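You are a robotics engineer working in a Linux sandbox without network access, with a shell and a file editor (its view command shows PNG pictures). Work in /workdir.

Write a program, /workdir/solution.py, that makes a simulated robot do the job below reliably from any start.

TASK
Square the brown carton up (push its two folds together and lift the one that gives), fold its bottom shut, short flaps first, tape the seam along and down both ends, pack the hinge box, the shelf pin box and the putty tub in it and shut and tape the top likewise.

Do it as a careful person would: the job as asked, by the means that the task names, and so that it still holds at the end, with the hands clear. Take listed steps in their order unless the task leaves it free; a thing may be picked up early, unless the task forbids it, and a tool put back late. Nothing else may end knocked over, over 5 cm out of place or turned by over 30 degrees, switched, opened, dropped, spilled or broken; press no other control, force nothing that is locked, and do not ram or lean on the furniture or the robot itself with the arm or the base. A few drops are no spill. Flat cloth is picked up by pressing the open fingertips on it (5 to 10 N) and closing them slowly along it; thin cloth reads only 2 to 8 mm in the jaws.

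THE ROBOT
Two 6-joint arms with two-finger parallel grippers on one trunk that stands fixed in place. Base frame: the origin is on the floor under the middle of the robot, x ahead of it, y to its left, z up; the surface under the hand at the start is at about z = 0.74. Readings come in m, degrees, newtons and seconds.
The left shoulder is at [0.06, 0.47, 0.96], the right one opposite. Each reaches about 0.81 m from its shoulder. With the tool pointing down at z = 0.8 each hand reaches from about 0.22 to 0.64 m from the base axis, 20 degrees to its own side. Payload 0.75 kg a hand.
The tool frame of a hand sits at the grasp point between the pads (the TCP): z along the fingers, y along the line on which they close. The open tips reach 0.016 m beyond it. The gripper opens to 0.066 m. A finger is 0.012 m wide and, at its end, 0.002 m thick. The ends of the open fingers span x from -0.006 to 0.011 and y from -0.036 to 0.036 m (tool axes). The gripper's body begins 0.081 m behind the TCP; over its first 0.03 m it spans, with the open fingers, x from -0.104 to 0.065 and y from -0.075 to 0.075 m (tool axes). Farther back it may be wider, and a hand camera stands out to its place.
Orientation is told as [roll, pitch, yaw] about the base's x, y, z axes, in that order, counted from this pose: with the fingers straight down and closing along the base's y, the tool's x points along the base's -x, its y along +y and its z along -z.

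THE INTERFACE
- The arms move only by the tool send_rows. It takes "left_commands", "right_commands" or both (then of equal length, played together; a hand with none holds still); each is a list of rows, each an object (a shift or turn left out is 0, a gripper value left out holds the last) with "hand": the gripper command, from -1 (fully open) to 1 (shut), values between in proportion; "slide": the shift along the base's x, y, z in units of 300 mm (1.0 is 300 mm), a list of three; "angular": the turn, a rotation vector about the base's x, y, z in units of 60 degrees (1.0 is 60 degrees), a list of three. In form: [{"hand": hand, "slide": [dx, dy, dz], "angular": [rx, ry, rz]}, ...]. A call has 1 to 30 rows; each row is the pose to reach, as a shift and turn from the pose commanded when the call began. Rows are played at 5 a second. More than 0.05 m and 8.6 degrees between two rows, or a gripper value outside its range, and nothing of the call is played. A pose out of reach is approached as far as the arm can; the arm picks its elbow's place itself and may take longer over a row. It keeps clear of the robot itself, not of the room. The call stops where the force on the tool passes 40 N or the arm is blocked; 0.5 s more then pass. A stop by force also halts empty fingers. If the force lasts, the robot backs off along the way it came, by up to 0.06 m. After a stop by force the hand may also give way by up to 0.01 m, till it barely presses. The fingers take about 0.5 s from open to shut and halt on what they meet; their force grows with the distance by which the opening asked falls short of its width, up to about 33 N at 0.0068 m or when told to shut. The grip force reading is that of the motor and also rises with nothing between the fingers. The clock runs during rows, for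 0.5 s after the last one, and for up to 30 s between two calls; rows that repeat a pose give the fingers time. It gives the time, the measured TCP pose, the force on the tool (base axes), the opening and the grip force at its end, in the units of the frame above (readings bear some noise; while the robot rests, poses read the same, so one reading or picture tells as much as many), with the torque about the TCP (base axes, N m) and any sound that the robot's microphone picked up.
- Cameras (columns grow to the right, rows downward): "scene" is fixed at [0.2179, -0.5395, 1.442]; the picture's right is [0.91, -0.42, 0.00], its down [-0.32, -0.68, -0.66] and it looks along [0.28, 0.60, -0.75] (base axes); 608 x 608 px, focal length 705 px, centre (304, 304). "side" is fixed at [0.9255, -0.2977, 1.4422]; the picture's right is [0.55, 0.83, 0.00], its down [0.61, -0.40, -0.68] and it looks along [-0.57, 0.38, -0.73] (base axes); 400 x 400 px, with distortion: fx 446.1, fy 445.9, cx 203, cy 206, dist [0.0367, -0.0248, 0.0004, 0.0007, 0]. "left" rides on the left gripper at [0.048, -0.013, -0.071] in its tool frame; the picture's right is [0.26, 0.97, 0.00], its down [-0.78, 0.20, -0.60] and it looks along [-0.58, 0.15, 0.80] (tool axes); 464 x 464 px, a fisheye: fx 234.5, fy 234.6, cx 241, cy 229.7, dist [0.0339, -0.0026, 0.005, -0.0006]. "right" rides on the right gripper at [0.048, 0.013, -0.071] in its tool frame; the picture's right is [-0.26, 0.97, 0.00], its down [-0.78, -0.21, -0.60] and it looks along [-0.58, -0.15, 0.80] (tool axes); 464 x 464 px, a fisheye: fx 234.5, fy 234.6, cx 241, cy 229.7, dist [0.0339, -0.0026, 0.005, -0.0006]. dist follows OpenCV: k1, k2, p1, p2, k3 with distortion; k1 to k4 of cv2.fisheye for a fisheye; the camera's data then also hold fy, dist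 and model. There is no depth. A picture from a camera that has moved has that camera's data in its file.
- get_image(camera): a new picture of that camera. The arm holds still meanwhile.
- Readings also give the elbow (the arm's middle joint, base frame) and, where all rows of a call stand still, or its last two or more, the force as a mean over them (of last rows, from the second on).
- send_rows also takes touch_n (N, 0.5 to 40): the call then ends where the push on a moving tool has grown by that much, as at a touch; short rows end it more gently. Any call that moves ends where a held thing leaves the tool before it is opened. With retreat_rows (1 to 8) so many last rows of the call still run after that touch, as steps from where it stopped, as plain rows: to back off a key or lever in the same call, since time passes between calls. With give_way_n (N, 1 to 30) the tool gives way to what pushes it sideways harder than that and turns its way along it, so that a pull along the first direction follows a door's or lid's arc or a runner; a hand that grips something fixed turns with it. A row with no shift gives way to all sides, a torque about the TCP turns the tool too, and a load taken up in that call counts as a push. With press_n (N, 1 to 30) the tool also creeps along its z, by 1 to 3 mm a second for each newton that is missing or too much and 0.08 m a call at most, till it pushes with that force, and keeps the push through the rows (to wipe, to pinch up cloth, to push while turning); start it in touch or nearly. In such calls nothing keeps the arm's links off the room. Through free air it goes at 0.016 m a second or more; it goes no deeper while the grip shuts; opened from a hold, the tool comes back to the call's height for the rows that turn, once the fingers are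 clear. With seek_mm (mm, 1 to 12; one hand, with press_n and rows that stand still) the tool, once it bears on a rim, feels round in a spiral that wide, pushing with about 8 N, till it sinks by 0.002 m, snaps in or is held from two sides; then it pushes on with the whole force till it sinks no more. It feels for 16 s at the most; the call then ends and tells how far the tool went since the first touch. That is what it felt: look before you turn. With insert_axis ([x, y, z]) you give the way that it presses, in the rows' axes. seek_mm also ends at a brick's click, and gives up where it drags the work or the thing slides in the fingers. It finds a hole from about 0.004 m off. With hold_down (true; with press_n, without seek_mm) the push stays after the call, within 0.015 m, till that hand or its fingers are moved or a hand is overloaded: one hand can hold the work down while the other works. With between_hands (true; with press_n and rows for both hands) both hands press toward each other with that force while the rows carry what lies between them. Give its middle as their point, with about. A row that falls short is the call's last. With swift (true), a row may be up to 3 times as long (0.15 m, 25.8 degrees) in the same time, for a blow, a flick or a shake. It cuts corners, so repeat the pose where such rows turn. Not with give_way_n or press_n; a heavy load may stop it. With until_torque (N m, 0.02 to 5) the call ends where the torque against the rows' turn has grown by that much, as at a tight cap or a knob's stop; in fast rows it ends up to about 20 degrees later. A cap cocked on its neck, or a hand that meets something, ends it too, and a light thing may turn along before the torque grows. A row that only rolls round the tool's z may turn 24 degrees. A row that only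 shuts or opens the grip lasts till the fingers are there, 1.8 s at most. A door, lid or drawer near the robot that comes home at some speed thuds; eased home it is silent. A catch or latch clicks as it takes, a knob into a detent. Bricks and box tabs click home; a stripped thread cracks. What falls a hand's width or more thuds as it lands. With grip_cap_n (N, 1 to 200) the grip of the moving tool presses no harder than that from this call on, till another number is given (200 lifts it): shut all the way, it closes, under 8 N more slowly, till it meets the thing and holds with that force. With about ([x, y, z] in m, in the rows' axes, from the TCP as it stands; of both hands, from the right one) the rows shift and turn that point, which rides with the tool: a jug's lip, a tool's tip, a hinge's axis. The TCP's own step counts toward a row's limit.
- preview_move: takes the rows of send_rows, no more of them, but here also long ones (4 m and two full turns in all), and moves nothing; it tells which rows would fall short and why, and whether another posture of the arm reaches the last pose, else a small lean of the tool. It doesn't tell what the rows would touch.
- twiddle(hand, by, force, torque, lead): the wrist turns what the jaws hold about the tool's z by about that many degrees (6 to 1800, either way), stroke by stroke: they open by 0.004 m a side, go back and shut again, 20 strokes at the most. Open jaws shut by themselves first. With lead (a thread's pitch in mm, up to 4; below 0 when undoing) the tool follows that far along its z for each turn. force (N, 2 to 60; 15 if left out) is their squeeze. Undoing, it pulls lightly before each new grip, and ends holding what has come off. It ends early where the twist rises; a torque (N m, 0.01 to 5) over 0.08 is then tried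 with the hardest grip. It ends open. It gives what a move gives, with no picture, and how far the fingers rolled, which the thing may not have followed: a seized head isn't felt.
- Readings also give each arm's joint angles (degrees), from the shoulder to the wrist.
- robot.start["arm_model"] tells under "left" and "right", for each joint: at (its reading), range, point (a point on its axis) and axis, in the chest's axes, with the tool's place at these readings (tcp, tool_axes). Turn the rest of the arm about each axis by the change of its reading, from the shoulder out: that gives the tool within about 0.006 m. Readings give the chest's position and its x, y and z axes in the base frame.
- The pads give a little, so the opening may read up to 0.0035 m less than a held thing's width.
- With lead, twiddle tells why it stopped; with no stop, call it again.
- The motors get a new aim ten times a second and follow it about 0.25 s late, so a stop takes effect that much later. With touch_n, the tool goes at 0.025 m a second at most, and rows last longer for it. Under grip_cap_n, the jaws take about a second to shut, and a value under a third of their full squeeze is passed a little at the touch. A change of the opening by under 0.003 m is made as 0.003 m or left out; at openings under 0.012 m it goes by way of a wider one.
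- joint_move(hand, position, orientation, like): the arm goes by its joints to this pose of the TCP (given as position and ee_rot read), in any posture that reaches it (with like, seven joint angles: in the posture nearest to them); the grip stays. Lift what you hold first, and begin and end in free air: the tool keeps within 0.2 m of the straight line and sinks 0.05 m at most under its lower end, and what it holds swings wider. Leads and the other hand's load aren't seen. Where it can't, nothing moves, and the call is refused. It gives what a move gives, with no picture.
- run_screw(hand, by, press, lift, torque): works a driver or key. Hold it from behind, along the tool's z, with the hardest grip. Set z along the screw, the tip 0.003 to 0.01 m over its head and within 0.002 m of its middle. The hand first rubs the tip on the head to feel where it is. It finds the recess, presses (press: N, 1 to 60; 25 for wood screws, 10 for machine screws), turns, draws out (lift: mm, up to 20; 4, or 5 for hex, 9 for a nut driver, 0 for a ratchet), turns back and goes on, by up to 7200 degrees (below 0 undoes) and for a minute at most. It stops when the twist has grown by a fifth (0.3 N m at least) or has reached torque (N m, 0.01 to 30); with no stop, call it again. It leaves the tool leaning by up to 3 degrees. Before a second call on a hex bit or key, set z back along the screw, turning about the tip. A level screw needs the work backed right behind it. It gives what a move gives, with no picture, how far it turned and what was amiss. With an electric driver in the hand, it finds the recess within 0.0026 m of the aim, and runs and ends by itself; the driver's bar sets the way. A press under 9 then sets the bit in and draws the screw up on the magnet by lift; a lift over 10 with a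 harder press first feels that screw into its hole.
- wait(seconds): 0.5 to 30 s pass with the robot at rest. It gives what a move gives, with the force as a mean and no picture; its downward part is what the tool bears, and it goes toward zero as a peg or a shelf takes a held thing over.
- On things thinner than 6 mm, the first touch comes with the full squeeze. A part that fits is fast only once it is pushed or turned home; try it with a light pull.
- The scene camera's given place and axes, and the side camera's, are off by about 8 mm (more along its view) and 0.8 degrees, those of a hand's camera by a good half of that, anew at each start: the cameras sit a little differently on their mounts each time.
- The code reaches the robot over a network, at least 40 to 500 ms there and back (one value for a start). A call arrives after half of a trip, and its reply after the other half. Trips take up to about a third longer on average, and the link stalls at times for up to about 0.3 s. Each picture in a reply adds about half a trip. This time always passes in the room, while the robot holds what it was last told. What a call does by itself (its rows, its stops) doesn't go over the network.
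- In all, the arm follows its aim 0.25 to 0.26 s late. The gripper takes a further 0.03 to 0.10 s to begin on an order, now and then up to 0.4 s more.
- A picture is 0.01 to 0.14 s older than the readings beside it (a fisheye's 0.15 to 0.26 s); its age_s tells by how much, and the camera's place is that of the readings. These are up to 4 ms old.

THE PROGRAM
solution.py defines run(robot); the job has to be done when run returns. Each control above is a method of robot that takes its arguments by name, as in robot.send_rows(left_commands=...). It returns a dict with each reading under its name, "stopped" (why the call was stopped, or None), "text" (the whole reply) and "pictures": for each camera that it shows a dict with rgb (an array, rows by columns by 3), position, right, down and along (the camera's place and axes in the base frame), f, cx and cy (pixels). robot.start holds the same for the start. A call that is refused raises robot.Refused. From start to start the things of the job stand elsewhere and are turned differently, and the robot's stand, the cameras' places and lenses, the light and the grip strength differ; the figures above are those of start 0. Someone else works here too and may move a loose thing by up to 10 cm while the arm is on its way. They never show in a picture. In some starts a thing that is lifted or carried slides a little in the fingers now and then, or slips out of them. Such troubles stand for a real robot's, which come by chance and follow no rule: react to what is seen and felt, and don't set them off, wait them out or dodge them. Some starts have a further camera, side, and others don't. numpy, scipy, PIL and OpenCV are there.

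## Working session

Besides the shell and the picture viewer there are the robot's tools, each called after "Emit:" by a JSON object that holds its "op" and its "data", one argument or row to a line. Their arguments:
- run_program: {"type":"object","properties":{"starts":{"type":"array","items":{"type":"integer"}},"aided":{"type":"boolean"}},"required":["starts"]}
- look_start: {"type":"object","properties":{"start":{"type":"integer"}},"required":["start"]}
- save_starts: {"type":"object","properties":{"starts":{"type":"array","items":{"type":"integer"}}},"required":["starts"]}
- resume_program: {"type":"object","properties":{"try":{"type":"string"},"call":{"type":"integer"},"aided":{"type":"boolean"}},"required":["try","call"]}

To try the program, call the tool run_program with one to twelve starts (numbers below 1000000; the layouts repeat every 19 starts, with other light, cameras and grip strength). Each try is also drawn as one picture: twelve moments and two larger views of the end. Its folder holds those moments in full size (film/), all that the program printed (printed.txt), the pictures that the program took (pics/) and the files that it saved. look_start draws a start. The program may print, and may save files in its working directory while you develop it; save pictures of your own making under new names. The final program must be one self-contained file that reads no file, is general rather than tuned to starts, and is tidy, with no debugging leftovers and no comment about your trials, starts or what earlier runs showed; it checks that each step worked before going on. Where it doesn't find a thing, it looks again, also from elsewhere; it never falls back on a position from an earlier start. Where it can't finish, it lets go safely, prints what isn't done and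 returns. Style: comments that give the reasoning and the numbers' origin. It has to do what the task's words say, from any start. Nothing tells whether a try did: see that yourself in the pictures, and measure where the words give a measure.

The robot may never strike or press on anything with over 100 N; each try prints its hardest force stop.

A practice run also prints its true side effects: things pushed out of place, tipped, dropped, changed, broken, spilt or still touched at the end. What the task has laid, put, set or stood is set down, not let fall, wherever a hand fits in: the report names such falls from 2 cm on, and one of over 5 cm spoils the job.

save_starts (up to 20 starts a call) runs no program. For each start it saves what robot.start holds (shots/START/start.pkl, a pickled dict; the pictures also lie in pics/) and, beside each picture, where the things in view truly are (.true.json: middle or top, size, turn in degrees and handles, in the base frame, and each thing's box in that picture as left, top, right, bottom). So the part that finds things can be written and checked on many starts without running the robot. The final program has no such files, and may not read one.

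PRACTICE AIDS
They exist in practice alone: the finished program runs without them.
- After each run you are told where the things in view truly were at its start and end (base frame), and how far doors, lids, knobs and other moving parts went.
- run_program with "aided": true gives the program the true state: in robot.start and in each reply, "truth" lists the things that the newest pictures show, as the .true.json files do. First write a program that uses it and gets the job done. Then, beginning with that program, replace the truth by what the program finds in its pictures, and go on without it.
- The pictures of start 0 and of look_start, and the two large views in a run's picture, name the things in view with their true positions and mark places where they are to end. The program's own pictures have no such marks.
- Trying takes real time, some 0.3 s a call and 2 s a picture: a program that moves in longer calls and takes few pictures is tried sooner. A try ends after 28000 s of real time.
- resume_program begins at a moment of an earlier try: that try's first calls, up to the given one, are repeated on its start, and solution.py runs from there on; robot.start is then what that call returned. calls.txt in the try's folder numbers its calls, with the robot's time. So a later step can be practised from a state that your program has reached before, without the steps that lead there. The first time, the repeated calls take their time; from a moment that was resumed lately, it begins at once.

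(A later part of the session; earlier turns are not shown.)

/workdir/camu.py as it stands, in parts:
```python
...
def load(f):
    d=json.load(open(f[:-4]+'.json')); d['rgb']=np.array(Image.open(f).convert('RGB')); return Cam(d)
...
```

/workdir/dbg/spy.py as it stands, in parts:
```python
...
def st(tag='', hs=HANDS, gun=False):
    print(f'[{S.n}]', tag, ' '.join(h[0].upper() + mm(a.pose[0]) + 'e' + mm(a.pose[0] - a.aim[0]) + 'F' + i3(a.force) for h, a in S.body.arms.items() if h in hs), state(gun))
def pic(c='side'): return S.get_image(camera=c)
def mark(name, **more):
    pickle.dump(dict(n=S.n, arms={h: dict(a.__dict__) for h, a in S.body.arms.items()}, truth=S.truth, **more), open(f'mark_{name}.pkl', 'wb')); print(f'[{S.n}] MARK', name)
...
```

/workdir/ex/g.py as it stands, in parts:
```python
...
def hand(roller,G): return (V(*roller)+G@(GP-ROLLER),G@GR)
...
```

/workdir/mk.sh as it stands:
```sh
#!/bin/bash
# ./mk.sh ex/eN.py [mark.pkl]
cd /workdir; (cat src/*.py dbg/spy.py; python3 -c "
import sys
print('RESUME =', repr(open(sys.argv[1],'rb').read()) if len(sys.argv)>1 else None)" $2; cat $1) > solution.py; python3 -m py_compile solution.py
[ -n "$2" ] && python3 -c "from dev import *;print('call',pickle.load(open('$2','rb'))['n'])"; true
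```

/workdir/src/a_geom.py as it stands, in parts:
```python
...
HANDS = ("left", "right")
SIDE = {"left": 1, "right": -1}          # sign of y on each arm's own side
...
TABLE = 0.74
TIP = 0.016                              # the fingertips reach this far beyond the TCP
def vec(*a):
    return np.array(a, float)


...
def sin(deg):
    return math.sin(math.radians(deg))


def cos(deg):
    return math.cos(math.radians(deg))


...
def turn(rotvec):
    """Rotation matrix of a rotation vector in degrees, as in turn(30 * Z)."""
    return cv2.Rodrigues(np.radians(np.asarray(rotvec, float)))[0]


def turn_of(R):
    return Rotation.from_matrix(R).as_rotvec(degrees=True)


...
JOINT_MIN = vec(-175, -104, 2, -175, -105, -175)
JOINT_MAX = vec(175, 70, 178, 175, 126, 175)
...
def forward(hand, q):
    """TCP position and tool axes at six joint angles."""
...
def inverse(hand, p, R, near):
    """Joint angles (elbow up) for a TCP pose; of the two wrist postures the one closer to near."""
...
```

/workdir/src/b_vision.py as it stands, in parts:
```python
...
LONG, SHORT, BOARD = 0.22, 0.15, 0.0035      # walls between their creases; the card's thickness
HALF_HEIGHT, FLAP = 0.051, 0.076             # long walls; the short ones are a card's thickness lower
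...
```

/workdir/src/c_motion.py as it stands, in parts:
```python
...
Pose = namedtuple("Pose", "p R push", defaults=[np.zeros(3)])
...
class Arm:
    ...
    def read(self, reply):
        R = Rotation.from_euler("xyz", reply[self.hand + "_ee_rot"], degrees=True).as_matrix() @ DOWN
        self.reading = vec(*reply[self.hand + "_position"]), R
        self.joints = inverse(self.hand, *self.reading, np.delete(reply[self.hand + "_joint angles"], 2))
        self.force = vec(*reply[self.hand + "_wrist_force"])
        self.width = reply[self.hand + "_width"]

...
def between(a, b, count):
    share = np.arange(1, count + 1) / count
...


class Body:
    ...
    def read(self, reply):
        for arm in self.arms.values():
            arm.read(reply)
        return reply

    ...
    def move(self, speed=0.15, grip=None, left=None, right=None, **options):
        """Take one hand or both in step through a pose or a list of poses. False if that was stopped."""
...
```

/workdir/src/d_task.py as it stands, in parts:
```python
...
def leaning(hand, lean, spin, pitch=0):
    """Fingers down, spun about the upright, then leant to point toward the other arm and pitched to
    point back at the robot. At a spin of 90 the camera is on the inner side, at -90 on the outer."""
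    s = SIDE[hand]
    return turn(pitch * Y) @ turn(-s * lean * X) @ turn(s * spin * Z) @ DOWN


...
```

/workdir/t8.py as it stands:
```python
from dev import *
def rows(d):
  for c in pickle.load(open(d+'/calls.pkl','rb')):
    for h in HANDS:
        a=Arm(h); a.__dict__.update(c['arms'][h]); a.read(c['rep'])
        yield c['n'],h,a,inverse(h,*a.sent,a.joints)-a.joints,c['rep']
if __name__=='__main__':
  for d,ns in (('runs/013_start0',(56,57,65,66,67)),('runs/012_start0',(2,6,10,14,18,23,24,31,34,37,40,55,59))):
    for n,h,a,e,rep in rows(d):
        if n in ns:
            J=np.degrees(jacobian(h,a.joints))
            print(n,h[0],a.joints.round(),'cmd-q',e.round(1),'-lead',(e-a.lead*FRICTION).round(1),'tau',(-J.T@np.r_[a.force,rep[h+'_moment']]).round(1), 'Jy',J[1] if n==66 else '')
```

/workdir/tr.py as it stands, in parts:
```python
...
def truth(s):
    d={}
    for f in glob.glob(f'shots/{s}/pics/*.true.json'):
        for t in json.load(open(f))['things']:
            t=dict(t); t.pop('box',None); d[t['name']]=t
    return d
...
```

```bash
cd /workdir && cat src/a_geom.py src/b_vision.py
```

```text
import math
from collections import namedtuple

import cv2
import numpy as np
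from scipy.optimize import least_squares
from scipy.spatial.transform import Rotation, Slerp

# ---------------------------------------------------------------- geometry
HANDS = ("left", "right")
SIDE = {"left": 1, "right": -1}          # sign of y on each arm's own side
X, Y, Z = np.eye(3)
DOWN = np.diag([-1.0, 1.0, -1.0])        # tool axes at roll = pitch = yaw = 0
TABLE = 0.74
TIP = 0.016                              # the fingertips reach this far beyond the TCP


def vec(*a):
    return np.array(a, float)


def unit(v):
    return np.asarray(v, float) / np.linalg.norm(v, axis=-1, keepdims=True)


def sin(deg):
    return math.sin(math.radians(deg))


def cos(deg):
    return math.cos(math.radians(deg))


def atan2(y, x):
    return math.degrees(math.atan2(y, x))


def acos(c):
    return math.degrees(math.acos(max(-1.0, min(1.0, c))))


def wrap(deg, period=360):
    return (deg + period / 2) % period - period / 2


def turn(rotvec):
    """Rotation matrix of a rotation vector in degrees, as in turn(30 * Z)."""
    return cv2.Rodrigues(np.radians(np.asarray(rotvec, float)))[0]


def turn_of(R):
    return Rotation.from_matrix(R).as_rotvec(degrees=True)


def axes(z, y):
    """Tool axes with the fingers along z, closing as nearly along y as they can."""
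    z = unit(z)
    y = unit(y - z * (z @ y))
    return np.stack([np.cross(y, z), y, z], 1)


# ---------------------------------------------------------------- arm kinematics
# Link lengths and ranges are those of robot.start["arm_model"]; the left arm mirrors the right.
SHOULDER = vec(0.06, -0.47, 0.96)
UPPER_ARM, FOREARM, WRIST_TO_TCP, ELBOW_KINK = 0.3059, 0.300, 0.1997, 11.31
JOINT_MIN = vec(-175, -104, 2, -175, -105, -175)
JOINT_MAX = vec(175, 70, 178, 175, 126, 175)


def mirror(hand, p, R):
    M = np.diag([1.0, -SIDE[hand], 1.0])
    return M @ p, M @ R @ M


def forward(hand, q):
    """TCP position and tool axes at six joint angles."""
    plane = turn(q[0] * Z)
    upper = plane @ turn((q[1] + ELBOW_KINK - 90) * Y)
    fore = plane @ turn((q[1] + q[2] - 90) * Y)
    G = fore @ turn(q[3] * X) @ turn(q[4] * Y) @ turn(q[5] * X)
    p = SHOULDER + UPPER_ARM * upper[:, 0] + FOREARM * fore[:, 0] + WRIST_TO_TCP * G[:, 0]
    return mirror(hand, p, np.stack([-G[:, 2], G[:, 1], G[:, 0]], 1))


def inverse(hand, p, R, near):
    """Joint angles (elbow up) for a TCP pose; of the two wrist postures the one closer to near."""
    p, R = mirror(hand, p, R)
    d = p - WRIST_TO_TCP * R[:, 2] - SHOULDER
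    span, rise = np.linalg.norm(d), atan2(d[2], math.hypot(d[0], d[1]))
    upper = rise + acos((UPPER_ARM**2 + span**2 - FOREARM**2) / (2 * UPPER_ARM * span))
    fore = rise - acos((FOREARM**2 + span**2 - UPPER_ARM**2) / (2 * FOREARM * span))
    arm = [atan2(d[1], d[0]), 90 - upper - ELBOW_KINK, upper + ELBOW_KINK - fore]
    F = turn(arm[0] * Z) @ turn(-fore * Y)
    z = F.T @ R[:, 2]
    roll, bend = atan2(z[1], -z[2]), acos(z[0])
    y = (F @ turn(roll * X) @ turn(bend * Y)).T @ R[:, 1]
    spin = atan2(y[2], y[1])
    both = vec(*arm, roll, bend, spin), vec(*arm, wrap(roll + 180), -bend, wrap(spin + 180))
    return min(both, key=lambda q: np.abs(q - near).sum())


def jacobian(hand, q):
    """Shift (m) and turn (radians) of the TCP per degree of each joint, 6 x 6."""
    p, R = forward(hand, q)
    columns = []
    for step in 0.01 * np.eye(6):
        p1, R1 = forward(hand, q + step)
        W = R1 @ R.T
        columns.append(np.r_[p1 - p, W[2, 1], W[0, 2], W[1, 0]] / 0.01)
    return np.stack(columns, 1)


# ---------------------------------------------------------------- pictures
class View:
    """One picture of a hand's fisheye camera, with the joint readings it was taken at."""

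    def __init__(self, hand, data, joints, error):
        self.hand, self.joints = hand, joints
        self.focal, self.centre = vec(data["f"], data["fy"]), vec(data["cx"], data["cy"]) - 0.5
        self.lens = np.r_[np.asarray(data["dist"], float)[::-1], 1.0]
        u, _, vt = np.linalg.svd(np.stack([data["right"], data["down"], data["along"]], 1))
        p, R = forward(hand, joints)
        self.mount = R.T @ (np.asarray(data["position"]) - p), R.T @ u @ vt
        self.place(error)
        self.rgb = self.balanced(np.asarray(data["rgb"], np.float32))

    def place(self, error):
        """error: six joint offsets, then the mount's turn (degrees) and shift (mm)."""
        p, R = forward(self.hand, self.joints + error[:6])
        self.p = p + R @ (self.mount[0] + error[9:] / 1000)
        self.R = R @ turn(error[6:9]) @ self.mount[1]

    def balanced(self, rgb):
        """Scale the colours so that the grey table reads 1, 1, 1 in any light and camera."""
        spots = np.stack(np.meshgrid(np.arange(0.21, 0.62, 0.01), np.arange(-0.5, 0.5, 0.01), [TABLE]), -1)
        uv = self.pixel(spots.reshape(-1, 3))
        seen = sample(rgb, uv[self.inside(uv)])
        seen = seen[seen.max(1) > 0.4 * np.percentile(rgb.max(2), 90)]
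        seen = seen[np.ptp(seen, axis=1) < 0.22 * seen.max(1)]
        return rgb / (np.median(seen, 0) if len(seen) > 30 else np.percentile(rgb, 75)).astype(np.float32)

    def pixel(self, points):
        c = (points - self.p) @ self.R
        r = np.hypot(c[..., 0], c[..., 1]) + 1e-12
        angle = np.minimum(np.arctan2(r, c[..., 2]), 1.9)
        return c[..., :2] * (angle * np.polyval(self.lens, angle**2) / r)[..., None] * self.focal + self.centre

    def ray(self, uv):
        xy = (uv - self.centre) / self.focal
        r = np.linalg.norm(xy, axis=-1, keepdims=True) + 1e-12
        angle = r
        for _ in range(10):
            angle = r / np.polyval(self.lens, angle**2)
        return np.concatenate([xy * np.sin(angle) / r, np.cos(angle)], -1) @ self.R.T

    def inside(self, uv, margin=3):
        """Within the 464 px picture and the lens's circle of light."""
        lit = np.linalg.norm((uv - self.centre) / self.focal, axis=-1) < 1.1
        return lit & (uv > margin).all(-1) & (uv < 463 - margin).all(-1)


def sample(image, uv):
    """The image's values at pixel places of any shape."""
    flat = uv.reshape(-1, 2).astype(np.float32)
    rows = np.resize(flat, (len(flat) // 1000 + 1, 1000, 2))       # cv2 limits a map's width
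    out = cv2.remap(image, rows, None, cv2.INTER_LINEAR)
    return out.reshape(-1, *image.shape[2:])[:len(flat)].reshape(*uv.shape[:-1], *image.shape[2:])


def warmth(rgb):
    """About 0 on the table, 0.3 on card, over 0.45 on tape; shade changes it little."""
    return (rgb[..., 0] - rgb[..., 2]) / (rgb[..., 0] + rgb[..., 2] + 0.1)


# ---------------------------------------------------------------- the flat carton
LONG, SHORT, BOARD = 0.22, 0.15, 0.0035      # walls between their creases; the card's thickness
HALF_HEIGHT, FLAP = 0.051, 0.076             # long walls; the short ones are a card's thickness lower
FLAT_HALF = (LONG + SHORT) / 2


def flat_outline():
    """Points and outward normals on the flat carton's upper rim, about its middle (folds at -y, +y)."""
    slot = SHORT - FLAT_HALF
    rim = []
    for y in np.linspace(-0.175, 0.175, 30):
        if abs(y - slot) > 0.01:
            rim += [(s * (HALF_HEIGHT + FLAP - BOARD * (y < slot)), y, s, 0) for s in (1, -1)]
    for x in np.linspace(-0.115, 0.115, 24):
        if abs(abs(x) - HALF_HEIGHT) > 0.007:
            rim += [(x, s * (FLAT_HALF - 0.003 * (abs(x) > HALF_HEIGHT)), 0, s) for s in (1, -1)]
    rim = np.array(rim)
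    # The upper layer gapes by 2 degrees from the right fold to the slot and lies level from there.
    z = TABLE + 2 * BOARD + sin(2) * np.minimum(rim[:, 1] + FLAT_HALF, SHORT)
    return np.c_[rim[:, :2], z], np.c_[rim[:, 2:], 0 * z]


def rough_flat(views):
    """x, y, yaw of the biggest brown patch on the table, or None if it isn't the carton's size."""
    step = 0.004
    grid = np.stack(np.meshgrid(np.arange(0.17, 0.64, step), np.arange(-0.4, 0.4, step), [TABLE + 0.01]), -1)[:, :, 0]
    votes = 0
    for view in views:
        uv = view.pixel(grid)
        rgb = sample(view.rgb, uv)
        brown = (warmth(rgb) > 0.11) & (warmth(rgb) < 0.42)
        votes = votes + view.inside(uv) * (rgb.max(-1) > 0.55) * (2.0 * brown - 1)
    mask = cv2.morphologyEx(np.uint8(cv2.blur(votes, (5, 5)) > 0), cv2.MORPH_OPEN,
                            cv2.getStructuringElement(cv2.MORPH_ELLIPSE, (35, 35)))
    patches = cv2.findContours(mask, cv2.RETR_EXTERNAL, cv2.CHAIN_APPROX_NONE)[0]
    if not patches:
        return None
    middle, size, yaw = cv2.minAreaRect(max(patches, key=cv2.contourArea))
    if abs(max(size) * step - 2 * FLAT_HALF) > 0.05 or abs(min(size) * step - 2 * (HALF_HEIGHT + FLAP)) > 0.05:
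        return None
    return np.r_[grid[0, 0, :2] + step * vec(*middle), wrap(yaw + 90 * (size[0] > size[1]), 180)]


def outline_marks(view, points, normals, reach):
    """Where, within reach px across each rim point, brown gives way to table: (kept, pixel, normal)."""
    uv = view.pixel(points)
    along = unit(view.pixel(points + 0.001 * np.cross(Z, normals)) - uv)
    out = along[:, ::-1] * (1, -1)
    out *= np.sign(np.sum(out * (view.pixel(points + 0.001 * normals) - uv), 1))[:, None]
    steps = np.arange(-reach - 8, reach + 8.1, 0.5)
    line = uv[:, None] + steps[:, None] * out[:, None]
    rgb = sample(view.rgb, line)
    kernel = np.r_[np.arange(1, 7), 0, -np.arange(6, 0, -1)] / 21
    drop = cv2.filter2D(np.clip(warmth(rgb) / 0.3, 0, 1), -1, kernel[None])
    best = 16 + np.argmax(drop[:, 16:-16] - 0.2 * np.abs(steps[16:-16]) / reach, 1)
    rows = np.arange(len(uv))
    # Something black beyond the edge is a finger or an arm in front of the carton.
    kept = (drop[rows, best] > 0.3) & (rgb[rows, best + 14].max(1) > 0.55) & view.inside(line[rows, best], 6)
    return kept, line[rows, best][kept], out[kept]


def fingertip_marks(views):
    """Both open fingertips of one hand: (points in the tool frame, the pixels that show them)."""
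    view = views[0]
    view.place(np.zeros(12))
    p, R = forward(view.hand, view.joints)
    # Only the fingers are black in every picture.
    black = np.max([cv2.blur(v.rgb.max(2), (3, 3)) for v in views], 0) < 0.55
    black = np.argwhere(black)[:, ::-1]
    points, found = FINGERTIPS * (1, SIDE[view.hand], 1), []
    for point in points:
        uv = view.pixel(p + R @ point)
        close = black[np.linalg.norm(black - uv, axis=1) < 45]
        ahead = close @ unit(uv - view.pixel(p + R @ (point - 0.02 * Z)))
        found.append(close[ahead > ahead.max() - 12].mean(0) if len(close) else uv)
    return points, np.array(found)


# Middle of the last 12 px of each open finger's outline in the left hand's tool frame.
FINGERTIPS = np.array([(0.0054, -0.0358, 0.012), (0.0053, 0.0327, 0.010)])
# Expected sizes of the joints' offsets (the tool is "2 to 6 degrees" off) and of the mount's errors.
ERROR_SPREAD = vec(1.5, 1.5, 1.5, 2.5, 2.5, 2.5, 0.4, 0.4, 0.4, 3, 3, 3)


def calibrate(views, flat):
    """Both arms' errors and the flat carton's x, y, yaw, such that its rim fits in all pictures."""
    points, normals = flat_outline()
    by_hand = [[view for view in views if view.hand == hand] for hand in HANDS]
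    fingers = [(own[0], *fingertip_marks(own)) for own in by_hand]

    def placed(x):
        errors = {"left": x[3:15], "right": x[15:]}
        for view in views:
            view.place(errors[view.hand])
        R = turn(x[2] * Z)
        return errors, points @ R.T + vec(x[0], x[1], 0) / 1000, normals @ R.T

    def misfit(x):
        errors, rim, _ = placed(x)
        across = [np.sum((view.pixel(rim[kept]) - uv) * out, 1) for view, (kept, uv, out) in zip(views, marks)]
        for view, tips, uv in fingers:
            p, R = forward(view.hand, view.joints + errors[view.hand][:6])
            across += [(view.pixel(p + tips @ R.T) - uv).ravel() / 4] * 24     # trusted to about 1 px
        return np.concatenate(across + [x[3:] / np.tile(ERROR_SPREAD, 2)] * 4)

    x = np.r_[flat * (1000, 1000, 1), np.zeros(24)]
    for reach in (28, 16, 8, 4, 3):
        _, rim, outward = placed(x)
        marks = [outline_marks(view, rim, outward, reach) for view in views]
        fit = least_squares(misfit, x, loss="soft_l1", f_scale=reach / 4, max_nfev=8)
        x = fit.x
    return placed(x)[0], x[:3] / (1000, 1000, 1), np.median(np.abs(fit.fun))
```

```bash
cd /workdir && cat src/c_motion.py src/d_task.py ex/f5.py ex/f3.py
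```

```text
# ---------------------------------------------------------------- moving
# Degrees by which each joint's command has to differ from its goal: the sag under the arm's
# own weight, and the lead that it takes to overcome the joint's friction.
SAG = vec(0, -0.9, -0.4, 0, 0, 0)
FRICTION = vec(0.13, 0.6, 0.45, 0.22, 0.24, 0.18)
GIVE = vec(0.72, 0.17, 0.22, 0.9, 0.45, 0.9)     # degrees that each joint yields per N m
OPEN, SHUT = -1.0, 1.0

# Fingertip position and tool axes as they truly are, and the force that the tips are to exert there.
Pose = namedtuple("Pose", "p R push", defaults=[np.zeros(3)])


class Unfinished(Exception):
    """A step could not be done."""


class Arm:
    """Turns true poses into commands, and readings into true poses."""

    def __init__(self, hand):
        self.hand = hand
        self.error = np.zeros(12)
        self.trim = np.zeros(6)           # what settling has added; it fades as the arm moves on
        self.lead = np.zeros(6)           # -1 to 1: the way that each joint last moved

    def read(self, reply):
        R = Rotation.from_euler("xyz", reply[self.hand + "_ee_rot"], degrees=True).as_matrix() @ DOWN
        self.reading = vec(*reply[self.hand + "_position"]), R
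        self.joints = inverse(self.hand, *self.reading, np.delete(reply[self.hand + "_joint angles"], 2))
        self.force = vec(*reply[self.hand + "_wrist_force"])
        self.width = reply[self.hand + "_width"]

    @property
    def pose(self):
        p, R = forward(self.hand, self.joints + self.error[:6])
        return Pose(p + TIP * R[:, 2], R)

    def hold_here(self):
        """After a stop the robot counts its rows from the measured pose."""
        self.sent, self.aim, self.goal = self.reading, self.pose, self.joints

    def joints_for(self, pose):
        return inverse(self.hand, pose.p - TIP * pose.R[:, 2], pose.R, self.goal) - self.error[:6]

    def command_for(self, pose):
        goal = self.joints_for(pose)
        self.lead = np.clip(self.lead + (goal - self.goal) / 0.15, -1, 1)
        self.trim = self.trim * math.exp(-np.abs(goal - self.goal).max() / 25)
        self.aim, self.goal = pose, goal
        command = goal + SAG + self.trim + self.lead * FRICTION
        if pose.push.any():
            wrench = np.r_[pose.push, np.cross(TIP * pose.R[:, 2], pose.push)]
            command = command + GIVE * np.degrees(wrench @ jacobian(self.hand, goal))
        return forward(self.hand, command)

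    def rows_for(self, poses, grip):
        p0, R0 = self.sent
        rows = []
        for pose in poses:
            p, R = self.sent = self.command_for(pose)
            rows.append({"slide": ((p - p0) / 0.3).tolist(), "angular": (turn_of(R @ R0.T) / 60).tolist()})
            if grip is not None:
                rows[-1]["hand"] = float(grip)
        return rows

    def correct(self):
        miss = self.goal - self.joints
        self.lead = np.where(np.abs(miss) > 0.15, np.sign(miss), self.lead)
        self.trim = np.clip(self.trim + 0.6 * miss, -1.5, 1.5)


def between(a, b, count):
    share = np.arange(1, count + 1) / count
    turns = Slerp([0, 1], Rotation.from_matrix([a.R, b.R]))(share).as_matrix()
    return [Pose(a.p + s * (b.p - a.p), R, a.push + s * (b.push - a.push)) for s, R in zip(share, turns)]


class Body:
    def __init__(self, robot):
        self.robot = robot
        self.arms = {hand: Arm(hand) for hand in HANDS}
        self.left, self.right = self.arms.values()
        self.read(robot.start)
        for arm in self.arms.values():
            arm.hold_here()

    def read(self, reply):
        for arm in self.arms.values():
            arm.read(reply)
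        return reply

    def jump(self, hand, pose):
        """Go by the joints. Unlike rows this names an absolute pose, so the command is known afterwards."""
        arm = self.arms[hand]
        p, R = arm.sent = arm.command_for(pose)
        rpy = Rotation.from_matrix(R @ DOWN).as_euler("xyz", degrees=True)
        like = np.insert(arm.goal, 2, 0).tolist()
        if self.read(self.robot.joint_move(hand=hand, position=p.tolist(), orientation=rpy.tolist(), like=like))["stopped"]:
            arm.hold_here()

    def move(self, speed=0.15, grip=None, left=None, right=None, **options):
        """Take one hand or both in step through a pose or a list of poses. False if that was stopped."""
        ways = {hand: [self.arms[hand].aim] + (way if isinstance(way, list) else [way])
                for hand, way in zip(HANDS, (left, right)) if way is not None}
        poses = {hand: [] for hand in ways}
        for leg in zip(*(zip(way, way[1:]) for way in ways.values())):
            # Five rows a second; 5 degrees a row leaves room for the lead under the limit of 8.6.
            count = max(max(np.linalg.norm(b.p - a.p) * 5 / speed, np.linalg.norm(turn_of(b.R @ a.R.T)) / 5)
                        for a, b in leg)
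            for hand, (a, b) in zip(ways, leg):
                poses[hand] += between(a, b, max(1, math.ceil(count - 1e-6)))
        for first in range(0, max(map(len, poses.values())), 30):
            rows = {hand + "_commands": self.arms[hand].rows_for(poses[hand][first:first + 30], grip) for hand in ways}
            if self.read(self.robot.send_rows(**rows, **options))["stopped"]:
                for hand in ways:
                    self.arms[hand].hold_here()
                return False
        return True

    def settle(self, *hands, within=0.0015):
        """In free air: take out what the soft joints still miss their aim by."""
        for _ in range(4):
            off = [arm for arm in map(self.arms.get, hands) if np.linalg.norm(arm.pose.p - arm.aim.p) > within]
            if not off:
                return
            for arm in off:
                arm.correct()
            self.move(**{arm.hand: arm.aim for arm in off})

    def grip(self, hand, value, **options):
        self.move(grip=value, **{hand: self.arms[hand].aim}, **options)

    def look(self, hand):
        arm = self.arms[hand]
        return View(hand, self.robot.get_image(camera=hand)["pictures"][hand], arm.joints, arm.error)


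# ---------------------------------------------------------------- first look
def leaning(hand, lean, spin, pitch=0):
    """Fingers down, spun about the upright, then leant to point toward the other arm and pitched to
    point back at the robot. At a spin of 90 the camera is on the inner side, at -90 on the outer."""
    s = SIDE[hand]
    return turn(pitch * Y) @ turn(-s * lean * X) @ turn(s * spin * Z) @ DOWN


# Fingertip x, y (own side), z, then lean, spin and pitch: postures as unlike as those of the job,
# all with the marked-out work place in the part of the picture that the fingers leave free.
SURVEY = [(0.36, 0.15, 0.97, 10, 0, 0), (0.36, 0.13, 0.95, 30, 60, 0), (0.38, 0.16, 0.95, 15, -80, 0),
          (0.42, 0.20, 0.91, 55, -40, 15), (0.33, 0.20, 0.91, 60, 10, -25)]


def survey(body):
    """Find the flat carton and, from its known size, both arms' errors."""
    views = []
    for x, y, z, *turns in SURVEY:
        poses = {hand: Pose(vec(x, SIDE[hand] * y, z), leaning(hand, *turns)) for hand in HANDS}
        if views:
            body.move(**poses)
        else:
            for hand in sorted(HANDS, key=lambda h: SIDE[h] * body.arms[h].pose.p[1]):
                body.jump(hand, poses[hand])
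        body.read(body.robot.wait(seconds=0.5))
        views += [body.look(hand) for hand in HANDS]
    errors, flat, misfit = calibrate(views, rough_flat(views))
    for hand, arm in body.arms.items():
        arm.error = errors[hand]
        arm.aim = arm.pose
    return flat, views


# ---------------------------------------------------------------- squaring up
class Folds:
    """Poses of the shut fingertips on the two folds of the carton while it lies on a long wall."""

    def __init__(self, right_fold, yaw):
        self.origin, self.R = vec(*right_fold[:2], TABLE + BOARD), turn(yaw * Z)

    def corner(self, hand, y, z, lean, squeeze=0, down=0):
        """The tips' leading corner, 9 mm off the tool's axis, at y, z from the right fold's crease."""
        R = self.R @ leaning(hand, lean, 90)
        return Pose(self.origin + self.R @ vec(0, y, z) - 0.009 * R[:, 0], R,
                    self.R @ vec(0, -SIDE[hand] * squeeze, -down))

    def lifter(self, angle, squeeze=0, down=0, y=0, z=0):
        return self.corner("left", LONG + SHORT * cos(angle) + y, SHORT * sin(angle) + z, 17, squeeze, down)

    def anvil(self, angle, squeeze=0, y=0, z=0):
        """Leans back as the wall rises, since the camera stands out 34 degrees from the fingers."""
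        lean = np.interp(angle, (55, 88), (17, 38))
        return self.corner("right", y - 0.003 * sin(angle), z + 0.011 * sin(lean) - 0.002, lean, squeeze)


def square_up(body, flat):
    across = turn(flat[2] * Z) @ Y
    folds = Folds(vec(*flat[:2], 0) - FLAT_HALF * across, flat[2])
    start = folds.origin
    body.move(grip=SHUT, left=folds.lifter(2, y=0.04, z=0.06), right=folds.corner("right", -0.012, 0.07, 8))
    body.move(0.06, left=folds.lifter(2, y=0.04, z=0.003), right=folds.corner("right", -0.012, 0.003, 8))
    body.settle(*HANDS)
    body.move(right=folds.corner("right", -0.008, 0, 8))
    folds.origin = start + 0.025 * across
    body.move(0.04, left=folds.lifter(2, y=0.004), right=folds.anvil(2))
    body.settle(*HANDS, within=0.001)
    forces = range(2, 27, 4)
    body.move(left=[folds.lifter(2, f) for f in forces], right=[folds.anvil(2, f) for f in forces])
    arc = (5, 26), (8, 24), (14, 18), (25, 10), (35, 7), (45, 5), (58, 4)
    body.move(0.03, left=[folds.lifter(*a) for a in arc], right=[folds.anvil(*a) for a in arc])
    st('popped')
    folds = Folds(vec(0.38, start[1] + 0.155), 0)
    body.move(0.06, left=folds.lifter(58, 4), right=folds.anvil(58, 4, z=0.002))
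    body.move(0.04, left=[folds.lifter(a, 2, 2) for a in (73, 88)], right=[folds.anvil(a, 2) for a in (73, 88)])
    body.move(left=folds.lifter(90, 2, 12))
    body.move(right=[folds.corner("right", -0.06, 0.09, 38), folds.corner("right", -0.2, 0.16, 45)])
    body.move(0.06, left=[folds.lifter(a, 1, 10 if a < 115 else 5) for a in np.linspace(90, 132, 8)])
    st('bent')
    body.read(body.robot.wait(seconds=6))
    body.move(0.06, left=[folds.lifter(a, z=max(0, 100 - a) / 1000) for a in np.linspace(132, 65, 10)])
    st('square')


# ---------------------------------------------------------------- turning over
def clasp(hand, middle, yaw, half_width, roll, slope, squeeze=0):
    """Two open fingertips on the wall that faces this arm. At a roll of 0 the camera is underneath;
    a slope raises the wrist and needs a roll of 0 or 180, where the tips lie level."""
    frame = turn(yaw * Z)
    R = frame @ turn(SIDE[hand] * slope * X) @ turn(roll * Y) @ leaning(hand, 90, -90)
    inward = -SIDE[hand] * frame @ Y
    return Pose(middle - (half_width + 0.0055 * sin(slope)) * inward - 0.0035 * R[:, 0], R, squeeze * inward)


def carry(body, stations, **options):
    return body.move(**{hand: [clasp(hand, *s) for s in stations] for hand in HANDS}, **options)


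def stand_bottom_up(body, c, yaw):
    half = LONG / 2 + BOARD
    at = vec(*c, TABLE + BOARD + SHORT / 2) + turn(yaw * Z) @ vec(0.012, 0, 0)
    there = vec(0.38, 0, TABLE + FLAP + HALF_HEIGHT + 0.012)
    body.move(**{h: Pose(at + vec(0, SIDE[h] * 0.17, 0.12), leaning(h, 35, 0)) for h in HANDS}, grip=-0.4)
    carry(body, [(at + 0.05 * Z, yaw, half + 0.05, 0, 30), (at, yaw, half + 0.02, 0, 30)])
    carry(body, [(at, yaw, half, 0, 30), (at, yaw, half, 0, 30, 4), (at, yaw, half, 0, 30, 8)], speed=0.04)
    st('clasp')
    high = there + 0.04 * Z
    carry(body, [(at + 0.03 * Z, yaw, half, 0, 30, 8), (high, 0, half, 0, 0, 8)], speed=0.1)
    st('high')
    carry(body, [(high, 0, half, -90, 0, 8)])
    st('turned')
    carry(body, [(there, 0, half, -90, 0, 8)], speed=0.04)
    st('down')
    carry(body, [(there, 0, half, -90, 0, 4), (there, 0, half, -90, 0), (there + 0.01 * Z, 0, half + 0.04, -90, 0)], speed=0.04)
    st('free')


def main(b):
    flat,views=survey(b); print(flat)
    square_up(b,flat); mark('sq')
    t=S.truth['brown carton']; stand_bottom_up(b,t['centre'][:2],t['yaw']-90); pic(); mark('up')
    b.move(**{h:Pose(vec(.38,SIDE[h]*.17,1.05),leaning(h,35,0)) for h in HANDS}); pic('left'); pic('right')
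def main(b):
    flat,views=survey(b); print(flat)
    c=vec(flat[0],flat[1],0); Rz=turn(flat[2]*Z)
    def P(h,y,z,t=17,f=0,fz=0):
        R=Rz@leaning(h,t,90); return Pose(c+Rz@vec(0,y,z)-0.009*R[:,0],R,Rz@vec(0,-SIDE[h]*f,fz))
    sh=max(0,0.005-flat[1]); A=-.185+sh
    b.move(grip=SHUT,left=P('left',A+.385,.80),right=P('right',-.195,.81,8))
    b.move(left=P('left',A+.385,.751),right=P('right',-.195,.745,8),speed=.06); st(); b.settle(*HANDS); st()
    b.move(left=P('left',A+.374,.7487),right=P('right',A,.7442),speed=.04); st(); b.settle(*HANDS,within=.001); st()
    def L(th,f,fz=0): return P('left',A+.22+.15*cos(th),.7435+.15*sin(th),17,f,fz)
    b.move(left=[L(2,f) for f in range(2,27,4)],right=[P('right',A,.7442,17,f) for f in range(2,27,4)]); st()
    for th,f in ((5,26),(8,24),(14,18),(25,10),(45,5),(60,3),(75,2)):
        b.move(left=L(th,f),right=P('right',A-.003*sin(th),.7442+max(0,th-45)*.00003,17+max(0,th-45)/6,f),speed=.03); st(th)
    pic(); mark('a',flat=flat,A=A)
    b.move(left=L(85,2,-2),right=P('right',A-.003,.747,28,2),speed=.03); st()
    b.move(left=L(88,2,-5)); b.move(right=P('right',A-.06,.83,28)); st()
    b.move(right=P('right',A-.13,.86,50)); st()
    for th in (95,105,115):
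        b.move(left=L(th,1,-5),speed=.03); st(th)
    pic()
    for th in (105,95):
        b.move(left=L(th,0,-1),speed=.03); st(th)
    b.move(left=P('left',A+.3,.95)); st(); S.wait(seconds=3); st('',(),True); pic()
```

View /workdir/start0/pics/000_scene.png

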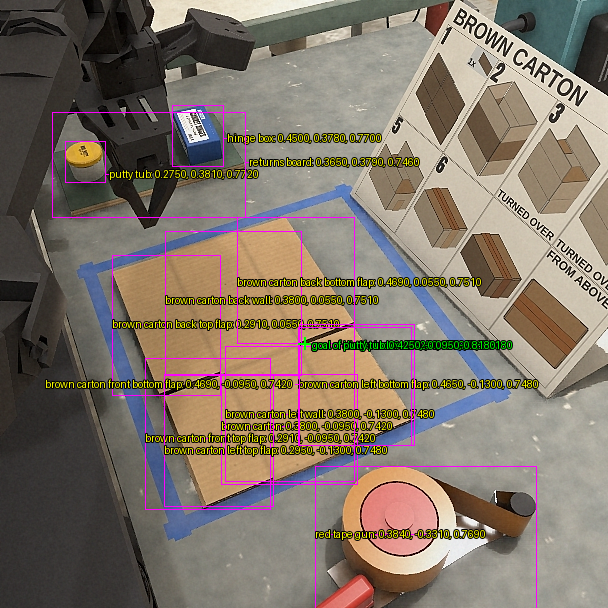

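```bash
cd /workdir && cat dev.py lg.py ex/g.py ex/f4.py; python3 -c "
import json
T=json.load(open('shots/0/pics/000_scene.true.json'))
for t in T: print(t)
" | cut -c1-420
```

```text
import glob,pickle,sys,time
for f in sorted(glob.glob('/workdir/src/*.py')): exec(compile(open(f).read(),f,'exec'))
import builtins
for _k, _v in list(globals().items()):
    if isinstance(_v, type) and _v.__module__ == __name__: _v.__module__ = 'builtins'; setattr(builtins, _k, _v)
np.set_printoptions(precision=2,suppress=True,linewidth=170)
def rpy2R(rpy): return Rotation.from_euler('xyz', rpy, degrees=True).as_matrix() @ DOWN
def img(v): return np.ascontiguousarray(np.clip(v.rgb*140,0,255).astype(np.uint8)[...,::-1])
def tile(ims,cols,f='/workdir/v/a.png',s=1):
    ims=list(ims)+[ims[0]*0]*(-len(ims)%cols)
    m=np.vstack([np.hstack(ims[i:i+cols]) for i in range(0,len(ims),cols)]); cv2.imwrite(f,cv2.resize(m,None,fx=s,fy=s,interpolation=cv2.INTER_AREA))
from t8 import *
d=glob.glob(f'runs/{sys.argv[1]}*')[0]; a0,a1=int(sys.argv[2]),int(sys.argv[3]); o=''
f=lambda v,k=1000,p=0:'('+' '.join(f'{x*k:.{p}f}' for x in v)+')'
for n,h,a,e,rep in rows(d):
    if a0<=n<=a1:
        o+=f' {h[0]}{f(a.pose.p,1000,1)} e{f(a.pose.p-a.aim.p)} F{f(a.force,1)} q{f(a.joints,1)} w{a.width}'
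        if h=='right': print(n,o,[f(t['centre']) for t in rep.get('truth') or [] if t['name']=='brown carton']); o=''
def tip(p,R): return V(*p)-R@V(0,0,0.016)
ROLLER=V(0.2346,-0.033,0)
Z=V(0,0,1)
def gunR(m,beta):
    m=unit(m); t=math.radians(beta); X=-math.cos(t)*Z-math.sin(t)*m; Y=-math.cos(t)*m+math.sin(t)*Z
    return np.stack([X,Y,np.cross(X,Y)],1)
AL=15; GP=V(0.025,0,-0.008)
GR=rot('y',-AL)@R_DOWN
def hand(roller,G): return (V(*roller)+G@(GP-ROLLER),G@GR)
def roller_now(b):
    p,R=b.pose('right'); G=R@GR.T; return p+G@(ROLLER-GP)
from scipy.optimize import least_squares
def gun_true(b):
    t=b.T().get('red tape gun')
    if t is None: return None
    G0=b.pose('right')[1]@GR.T; c=np.array(t['centre']); h=np.array(t['handles'][0])
    def res(x):
        G=Rot.from_rotvec(x).as_matrix()@G0
        dy=(math.degrees(math.atan2(G[1,0],G[0,0]))-t['yaw']+180)%360-180
        return np.r_[(G@V(0.0931,0.0176,0)-(c-h))*1000, dy*math.hypot(G[0,0],G[1,0])*1.5, (math.degrees(math.acos(np.clip(G[2,2],-1,1)))-t['tilt'])*1.5, x*0.3]
    G=Rot.from_rotvec(least_squares(res,np.ones(3)*0.01).x).as_matrix()@G0
    return (h+c-G@V(0.0931,0.0176,0))/2,G
def recal(b):
    global GR,GP
    o,G=gun_true(b); p,R=b.pose('right'); GR=G.T@R; GP=G.T@(p-o); print('GP',GP,'tool z',GR[:,2],'tool y',GR[:,1])
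def rt(b,tag=''):
    g=gun_true(b); print(f'[{b.n}]',tag,'roller read',roller_now(b),'true',None if g is None else g[0]+g[1]@ROLLER,'axis',None if g is None else g[1][:,2].round(2),'F',b.force('right'),'M',b.last['right_moment'],'w',b.width('right'))
def RR(t): return rot('x',t)@rot('z',90)@R_DOWN
def RL(t): return rot('x',-t)@rot('z',-90)@R_DOWN
def TP(p,R,g=None): return (tip(p,R),R,g)
def tipnow(b,h): p,R=b.pose(h); return p+0.016*R[:,2]
def i3(v): return '('+' '.join(f'{a:.0f}' for a in v)+')'
def st(b,tag=''):
    print(f'[{b.n}]',tag,'L',i3(1000*tipnow(b,'left')),i3(b.force('left')),'R',i3(1000*tipnow(b,'right')),i3(b.force('right')),b.state())
def W():
    t=S.truth['back wall']; return round(180-t['now'],1)
def main(b):
    flat=M['flat']; A=M['A']
    c=vec(flat[0],flat[1],0); Rz=turn(flat[2]*Z); dy=dz=0
    def P(h,y,z,t=17,f=0,fz=0):
        R=Rz@leaning(h,t,90); return Pose(c+Rz@vec(0,y,z)-0.009*R[:,0],R,Rz@vec(0,-SIDE[h]*f,fz))
    def L(th,f,fz=0,up=0): return P('left',A+.22+.15*cos(th)+dy,.7435+.15*sin(th)+dz+up,17,f,fz)
    b.move(left=L(60,3),right=P('right',A-.003,.746,17,3)); A=-.04
    b.move(left=L(60,3),right=P('right',A-.003,.746,28,3),speed=.06); st(); now=60
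    for peak,hold in ((115,20),(125,5),(125,20),(133,5),(133,20)):
        b.move(left=[L(t,2,-2 if not dy else -10) for t in np.linspace(now,88,4)],right=[P('right',A-.003,.749,38,1)]*4,speed=.04)
        b.move(left=L(90,2,-12)); b.move(right=[P('right',A-.06,.83,38),P('right',A-.2,.88,50)])
        b.move(left=[L(t,1,-10 if t<115 else -5) for t in np.linspace(90,peak,8)],speed=.06); st((peak,hold),('left',))
        if W()<100: break
        if hold: S.wait(seconds=hold)
        b.move(left=[L(t,0,0,max(0,100-t)*.0005) for t in np.linspace(peak,60,12)],speed=.06); a=W(); S.wait(seconds=20); print('rest',a,W(),state())
        if W()>87: break
        A=S.truth['brown carton']['centre'][1]-.11-flat[1]+.003; now=W(); dy=-.015; dz=.0065
        b.move(left=[L(now,0,0,.02)]*2,right=[P('right',A-.06,.83,38),P('right',A-.004,.749,38)])
    b.move(left=P('left',A+.3,.95)); st(); pic(); mark('b')
time_s
things
```

```bash
cd /workdir && python3 -c "
import json
T=json.load(open('shots/0/pics/000_scene.true.json'))
for t in T['things']: print({k:v for k,v in t.items() if k!='box'})
" | cut -c1-330; ls runs v; cat t8.py | head -20
```

```text
{'name': 'brown carton', 'centre': [0.38, -0.095, 0.742], 'size': [0.22, 0.101, 0.004], 'yaw': 90.0, 'tilt': 0, 'foot_top_z': [0.74, 0.743]}
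{'name': 'hinge box', 'centre': [0.45, 0.378, 0.77], 'size': [0.1, 0.052, 0.036], 'yaw': -94.0, 'tilt': 0, 'foot_top_z': [0.752, 0.788]}
{'name': 'brown carton inside', 'top': [0.425, -0.095, 0.818], 'size': [0.208, 0.138], 'yaw': 90.0}
{'name': 'shelf pin box', 'centre': [0.36, 0.38, 0.767], 'size': [0.075, 0.045, 0.03], 'yaw': -86.0, 'tilt': 0, 'foot_top_z': [0.752, 0.782]}
{'name': 'putty tub', 'centre': [0.275, 0.381, 0.772], 'size': [0.054, 0.053, 0.04], 'yaw': -91.0, 'tilt': 0, 'foot_top_z': [0.752, 0.792]}
{'name': 'brown carton front top flap', 'centre': [0.291, -0.095, 0.742], 'handles': [[0.261, -0.095, 0.742]], 'moves': 'turns', 'axis': [0.0, 1.0, 0.0], 'pivot': [0.329, -0.095, 0.742], 'now': 0.0, 'shut_open': [90.0, 0.0]}
{'name': 'brown carton back top flap', 'centre': [0.291, 0.055, 0.751], 'handles': [[0.261, 0.055, 0.751]], 'moves': 'turns', 'axis': [0.0, -1.0, 0.0], 'pivot': [0.329, 0.055, 0.751], 'now': 0.0, 'shut_open': [90.0, 0.0]}
{'name': 'brown carton left top flap', 'centre': [0.295, -0.13, 0.748], 'handles': [[0.265, -0.13, 0.748]], 'moves': 'turns', 'axis': [0.0, -1.0, -0.03], 'pivot': [0.333, -0.13, 0.748], 'now': 0.0, 'shut_open': [90.0, 0.0]}
{'name': 'brown carton back wall', 'centre': [0.38, 0.055, 0.751], 'moves': 'turns', 'axis': [1.0, 0.0, 0.0], 'pivot': [0.38, 0.165, 0.749], 'now': 178.0, 'shut_open': [90.0, 0.0]}
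{'name': 'brown carton left wall', 'centre': [0.38, -0.13, 0.748], 'moves': 'turns', 'axis': [1.0, 0.0, 0.0], 'pivot': [0.38, -0.055, 0.749], 'now': 2.0, 'shut_open': [90.0, 0.0]}
{'name': 'returns board', 'centre': [0.365, 0.379, 0.746], 'size': [0.15, 0.27, 0.012], 'yaw': -91.0, 'tilt': 0, 'foot_top_z': [0.74, 0.752]}
{'name': 'brown carton right top flap', 'centre': [0.295, 0.09, 0.744], 'handles': [[0.265, 0.09, 0.744]], 'moves': 'turns', 'axis': [0.0, 1.0, 0.03], 'pivot': [0.333, 0.09, 0.744], 'now': -0.0, 'shut_open': [90.0, 0.0]}
{'name': 'brown carton left bottom flap', 'centre': [0.465, -0.13, 0.748], 'handles': [[0.495, -0.106, 0.749]], 'moves': 'turns', 'axis': [0.0, 1.0, 0.03], 'pivot': [0.427, -0.13, 0.748], 'now': 0.0, 'shut_open': [90.0, 0.0]}
{'name': 'brown carton front bottom flap', 'centre': [0.469, -0.095, 0.742], 'handles': [[0.499, -0.131, 0.742]], 'moves': 'turns', 'axis': [0.0, -1.0, 0.0], 'pivot': [0.431, -0.095, 0.742], 'now': 0.0, 'shut_open': [90.0, 0.0]}
{'name': 'brown carton back bottom flap', 'centre': [0.469, 0.055, 0.751], 'handles': [[0.499, 0.09, 0.751]], 'moves': 'turns', 'axis': [0.0, 1.0, 0.0], 'pivot': [0.431, 0.055, 0.751], 'now': 0.0, 'shut_open': [90.0, 0.0]}
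{'name': 'red tape gun', 'centre': [0.384, -0.331, 0.769], 'size': [0.307, 0.125, 0.058], 'yaw': 11.0, 'tilt': 0, 'foot_top_z': [0.74, 0.798], 'handles': [[0.296, -0.366, 0.769]]}
runs:
002_start0
003_start0
004_start0
005_start0
006_start0
007_start0
008_start0
009_start0
010_start0
011_start0
011_start1
011_start9
012_start0
013_start0
014_start0
015_start0
016_start0
017_start0
018_start0
019_start0
020_start0

v:
a.png
b.png
from dev import *
def rows(d):
  for c in pickle.load(open(d+'/calls.pkl','rb')):
    for h in HANDS:
        a=Arm(h); a.__dict__.update(c['arms'][h]); a.read(c['rep'])
        yield c['n'],h,a,inverse(h,*a.sent,a.joints)-a.joints,c['rep']
if __name__=='__main__':
  for d,ns in (('runs/013_start0',(56,57,65,66,67)),('runs/012_start0',(2,6,10,14,18,23,24,31,34,37,40,55,59))):
    for n,h,a,e,rep in rows(d):
        if n in ns:
            J=np.degrees(jacobian(h,a.joints))
            print(n,h[0],a.joints.round(),'cmd-q',e.round(1),'-lead',(e-a.lead*FRICTION).round(1),'tau',(-J.T@np.r_[a.force,rep[h+'_moment']]).round(1), 'Jy',J[1] if n==66 else '')
```

```bash
cd /workdir && ls runs/019_start0 runs/019_start0/pics runs/019_start0/film; tail -30 runs/019_start0/printed.txt | grep -v '^ *$' | cut -c1-200
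```

```text
runs/019_start0:
calls.pkl
calls.txt
film
film.png
mark_b.pkl
pics
pics.pkl
printed.txt
solution.py

runs/019_start0/film:
00_58s.png
01_66s.png
02_93s.png
03_98s.png
04_119s.png
05_126s.png
06_164s.png
07_173s.png
08_197s.png
09_224s.png
10_268s.png
11_270s.png

runs/019_start0/pics:
049_side.json
049_side.png
097_side.json
097_side.png
[40]  L(375 242 873)e(0 -5 2)F(5 -1 -1) R(374 -67 744)e(-2 1 2)F(-3 -4 2) W=62 carton(383 50 744) y90.0 t1
[44] (115, 20) L(376 105 880)e(1 -3 3)F(-1 1 7) W=115 carton(383 47 742) y90.0 t0
rest 66.5 66.5 W=66 carton(383 48 742) y90.0 t0
[52] (125, 5) L(372 65 871)e(-3 -4 0)F(-2 2 4) W=125 carton(383 50 742) y90.0 t0
rest 78.1 78.1 W=78 carton(384 50 742) y90.0 t0
[60] (125, 20) L(370 65 872)e(-5 -5 1)F(-4 1 6) W=125 carton(384 54 742) y90.0 t0
rest 79.5 79.5 W=80 carton(386 58 742) y89.0 t0
[68] (133, 5) L(371 61 854)e(-4 -2 -3)F(-6 5 4) W=135 carton(388 65 742) y89.0 t0
rest 91.9 91.9 W=92 carton(390 66 742) y89.0 t0
[72]  L(374 260 948)e(-1 0 0)F(-0 0 -4) R(373 -255 876)e(-2 -0 3)F(1 0 -1) W=92 carton(390 66 742) y89.0 t0
[73] MARK b
```

```bash
cd /workdir && cat >> dev.py <<'EOF'
def path_q(hand, poses, q0=None):
    q = vec(40,0,90,0,80,30) if q0 is None else q0; out=[]; far=0
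    P=[poses[0]]
    for a,b in zip(poses,poses[1:]): P+=between(a,b,max(1,int(max(np.linalg.norm(turn_of(b.R@a.R.T))/2,np.linalg.norm(a.p-b.p)/.01))))
    for p in P:
        q=inverse(hand,p.p-TIP*p.R[:,2],p.R,q); out.append(q); far=max(far,np.linalg.norm(forward(hand,q)[0]-(p.p-TIP*p.R[:,2])))
    return np.array(out),far
def show_q(tag,hand,poses,q0=None):
    Q,far=path_q(hand,poses,q0)
    print(tag,hand[0],'start',Q[0].round(),'end',Q[-1].round(),'margin',np.minimum(Q-JOINT_MIN,JOINT_MAX-Q).min(0).round(),'min|q6|',np.abs(Q[:,4]).min().round(),'step',np.abs(np.diff(Q,axis=0)).max().round(),'FAR' if far>1e-4 else '')
    return Q[-1]
EOF
cat > t9.py <<'EOF'
from dev import *
def cl(hand, middle, yaw, half, roll, slope):
    frame=turn(yaw*Z)
    R=frame@turn(roll*Y)@turn(SIDE[hand]*slope*X)@leaning(hand,90,-90)
    return Pose(middle+half*SIDE[hand]*frame@Y,R)
for h in HANDS:
  for name,rs in (('45..-45',[(r,45) for r in (45,0,-45)]),('225..135',[(r,-45) for r in (225,180,135)]),('180..90',[(180,-40),(135,-20),(90,0)])):
    show_q(name,h,[cl(h,vec(.38,.04,z),0,.113,*r) for r,z in zip(rs,(.82,.9,.87))])
  for name,rs in (('0..180',[(0,35),(45,25),(90,0),(135,-25),(180,-40)]),):
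    show_q(name,h,[cl(h,vec(.38,.04,z),0,.078,*r) for r,z in zip(rs,(.87,.93,.93,.9,.8))])
EOF
python3 t9.py
```

```text
45..-45 l start [ 21.  43.  93.  59.  78. -81.] end [ 38.  12. 139. 152.  33. 140.] margin [137.  27.  39.  23.  48.  -3.] min|q6| 25.0 step 353.0 
225..135 l start [21. 43. 93. 59. 78. 99.] end [ 38.  12. 139. 152.  33. -40.] margin [137.  27.  39.  23.  48.  76.] min|q6| 25.0 step 7.0 
180..90 l start [ 25.  25. 120.  82.  44.  48.] end [ 18.  39. 121. 107.  84. -72.] margin [150.  31.  44.  56.  42. 103.] min|q6| 44.0 step 3.0 
0..180 l start [ 29.  21. 117. -97. -46.  54.] end [  30.   30.  116.  -93.  -41. -134.] margin [143.  40.  46.  72.  26.  -5.] min|q6| 40.0 step 357.0 
45..-45 r start [ 30.  47.  82.  63.  75. -73.] end [ 49.  19. 127. 169.  26. 133.] margin [126.  23.  51.   6.  51.  -2.] min|q6| 16.0 step 350.0 
225..135 r start [ 30.  47.  82.  63.  75. 107.] end [ 49.  19. 127. 169.  26. -47.] margin [126.  23.  51.   6.  51.  68.] min|q6| 16.0 step 10.0 
180..90 r start [ 36.  30. 110.  84.  39.  56.] end [ 30.  42. 114. 117.  78. -69.] margin [139.  28.  53.  45.  48. 106.] min|q6| 38.0 step 4.0 
0..180 r start [ 39.  27. 106. -96. -40.  62.] end [  40.   36.  104.  -94.  -36. -123.] margin [132.  34.  57.  75.  34.  -5.] min|q6| 33.0 step 357.0 
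```

```bash
cd /workdir && python3 - <<'EOF'
s=open('src/d_task.py').read()
i=s.index('# ---------------------------------------------------------------- turning over')
s=s[:i]+'''# ---------------------------------------------------------------- turning over
def clasp(hand, middle, yaw, half_width, roll, squeeze=0):
    """Two open fingertips on the wall that faces this arm. At a roll of 180 the camera is on top.
    While the tips lie level the hand rocks on them so that the wrist is raised."""
    frame, slope = turn(yaw * Z), 40 * cos(roll)
    R = frame @ turn(roll * Y) @ turn(SIDE[hand] * slope * X) @ leaning(hand, 90, -90)
    inward = -SIDE[hand] * frame @ Y
    return Pose(middle - (half_width + 0.0055 * abs(sin(slope))) * inward - 0.0035 * R[:, 0], R, squeeze * inward)


def carry(body, stations, **options):
    return body.move(**{hand: [clasp(hand, *s) for s in stations] for hand in HANDS}, **options)


def stand_bottom_up(body, c, yaw):
    half = LONG / 2 + BOARD
    at = vec(*c, TABLE + BOARD + SHORT / 2) + turn(yaw * Z) @ vec(0.012, 0, 0)
    there = vec(0.38, 0.03, TABLE + FLAP + HALF_HEIGHT + 0.012)
    body.move(**{h: Pose(at + vec(0, SIDE[h] * 0.17, 0.12), leaning(h, 35, 90)) for h in HANDS}, grip=-0.4)
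    carry(body, [(at + 0.05 * Z, yaw, half + 0.03, 180), (at, yaw, half + 0.02, 180)])
    carry(body, [(at, yaw, half, 180, f) for f in (0, 4, 8)], speed=0.04)
    st('clasp'); pic()
    high = there + 0.04 * Z
    carry(body, [(at + 0.03 * Z, yaw, half, 180, 8), (high, 0, half, 180, 8)], speed=0.1)
    st('high')
    carry(body, [(high, 0, half, r, 8) for r in range(170, 89, -10)])
    st('turned'); pic()
    carry(body, [(there, 0, half, 90, 8)], speed=0.04)
    st('down')
    carry(body, [(there, 0, half, 90, 4), (there, 0, half, 90), (there + 0.01 * Z, 0, half + 0.04, 90)], speed=0.04)
    st('free')


'''
open('src/d_task.py','w').write(s)
EOF
cat > ex/f6.py <<'EOF'
def main(b):
    t=S.truth['brown carton']; stand_bottom_up(b,t['centre'][:2],t['yaw']-90); pic()
    b.move(**{h:[Pose(vec(.38,.03+SIDE[h]*.17,1.0),leaning(h,50,90)),Pose(vec(.38,.03+SIDE[h]*.15,1.08),leaning(h,20,90))] for h in HANDS}); pic('left'); pic('right'); mark('up')
    for t in S.truth.values(): print({k:v for k,v in t.items() if k in('name','centre','pivot','now','axis')})
EOF
./mk.sh ex/f6.py runs/019_start0/mark_b.pkl
```

```text
call 73
```

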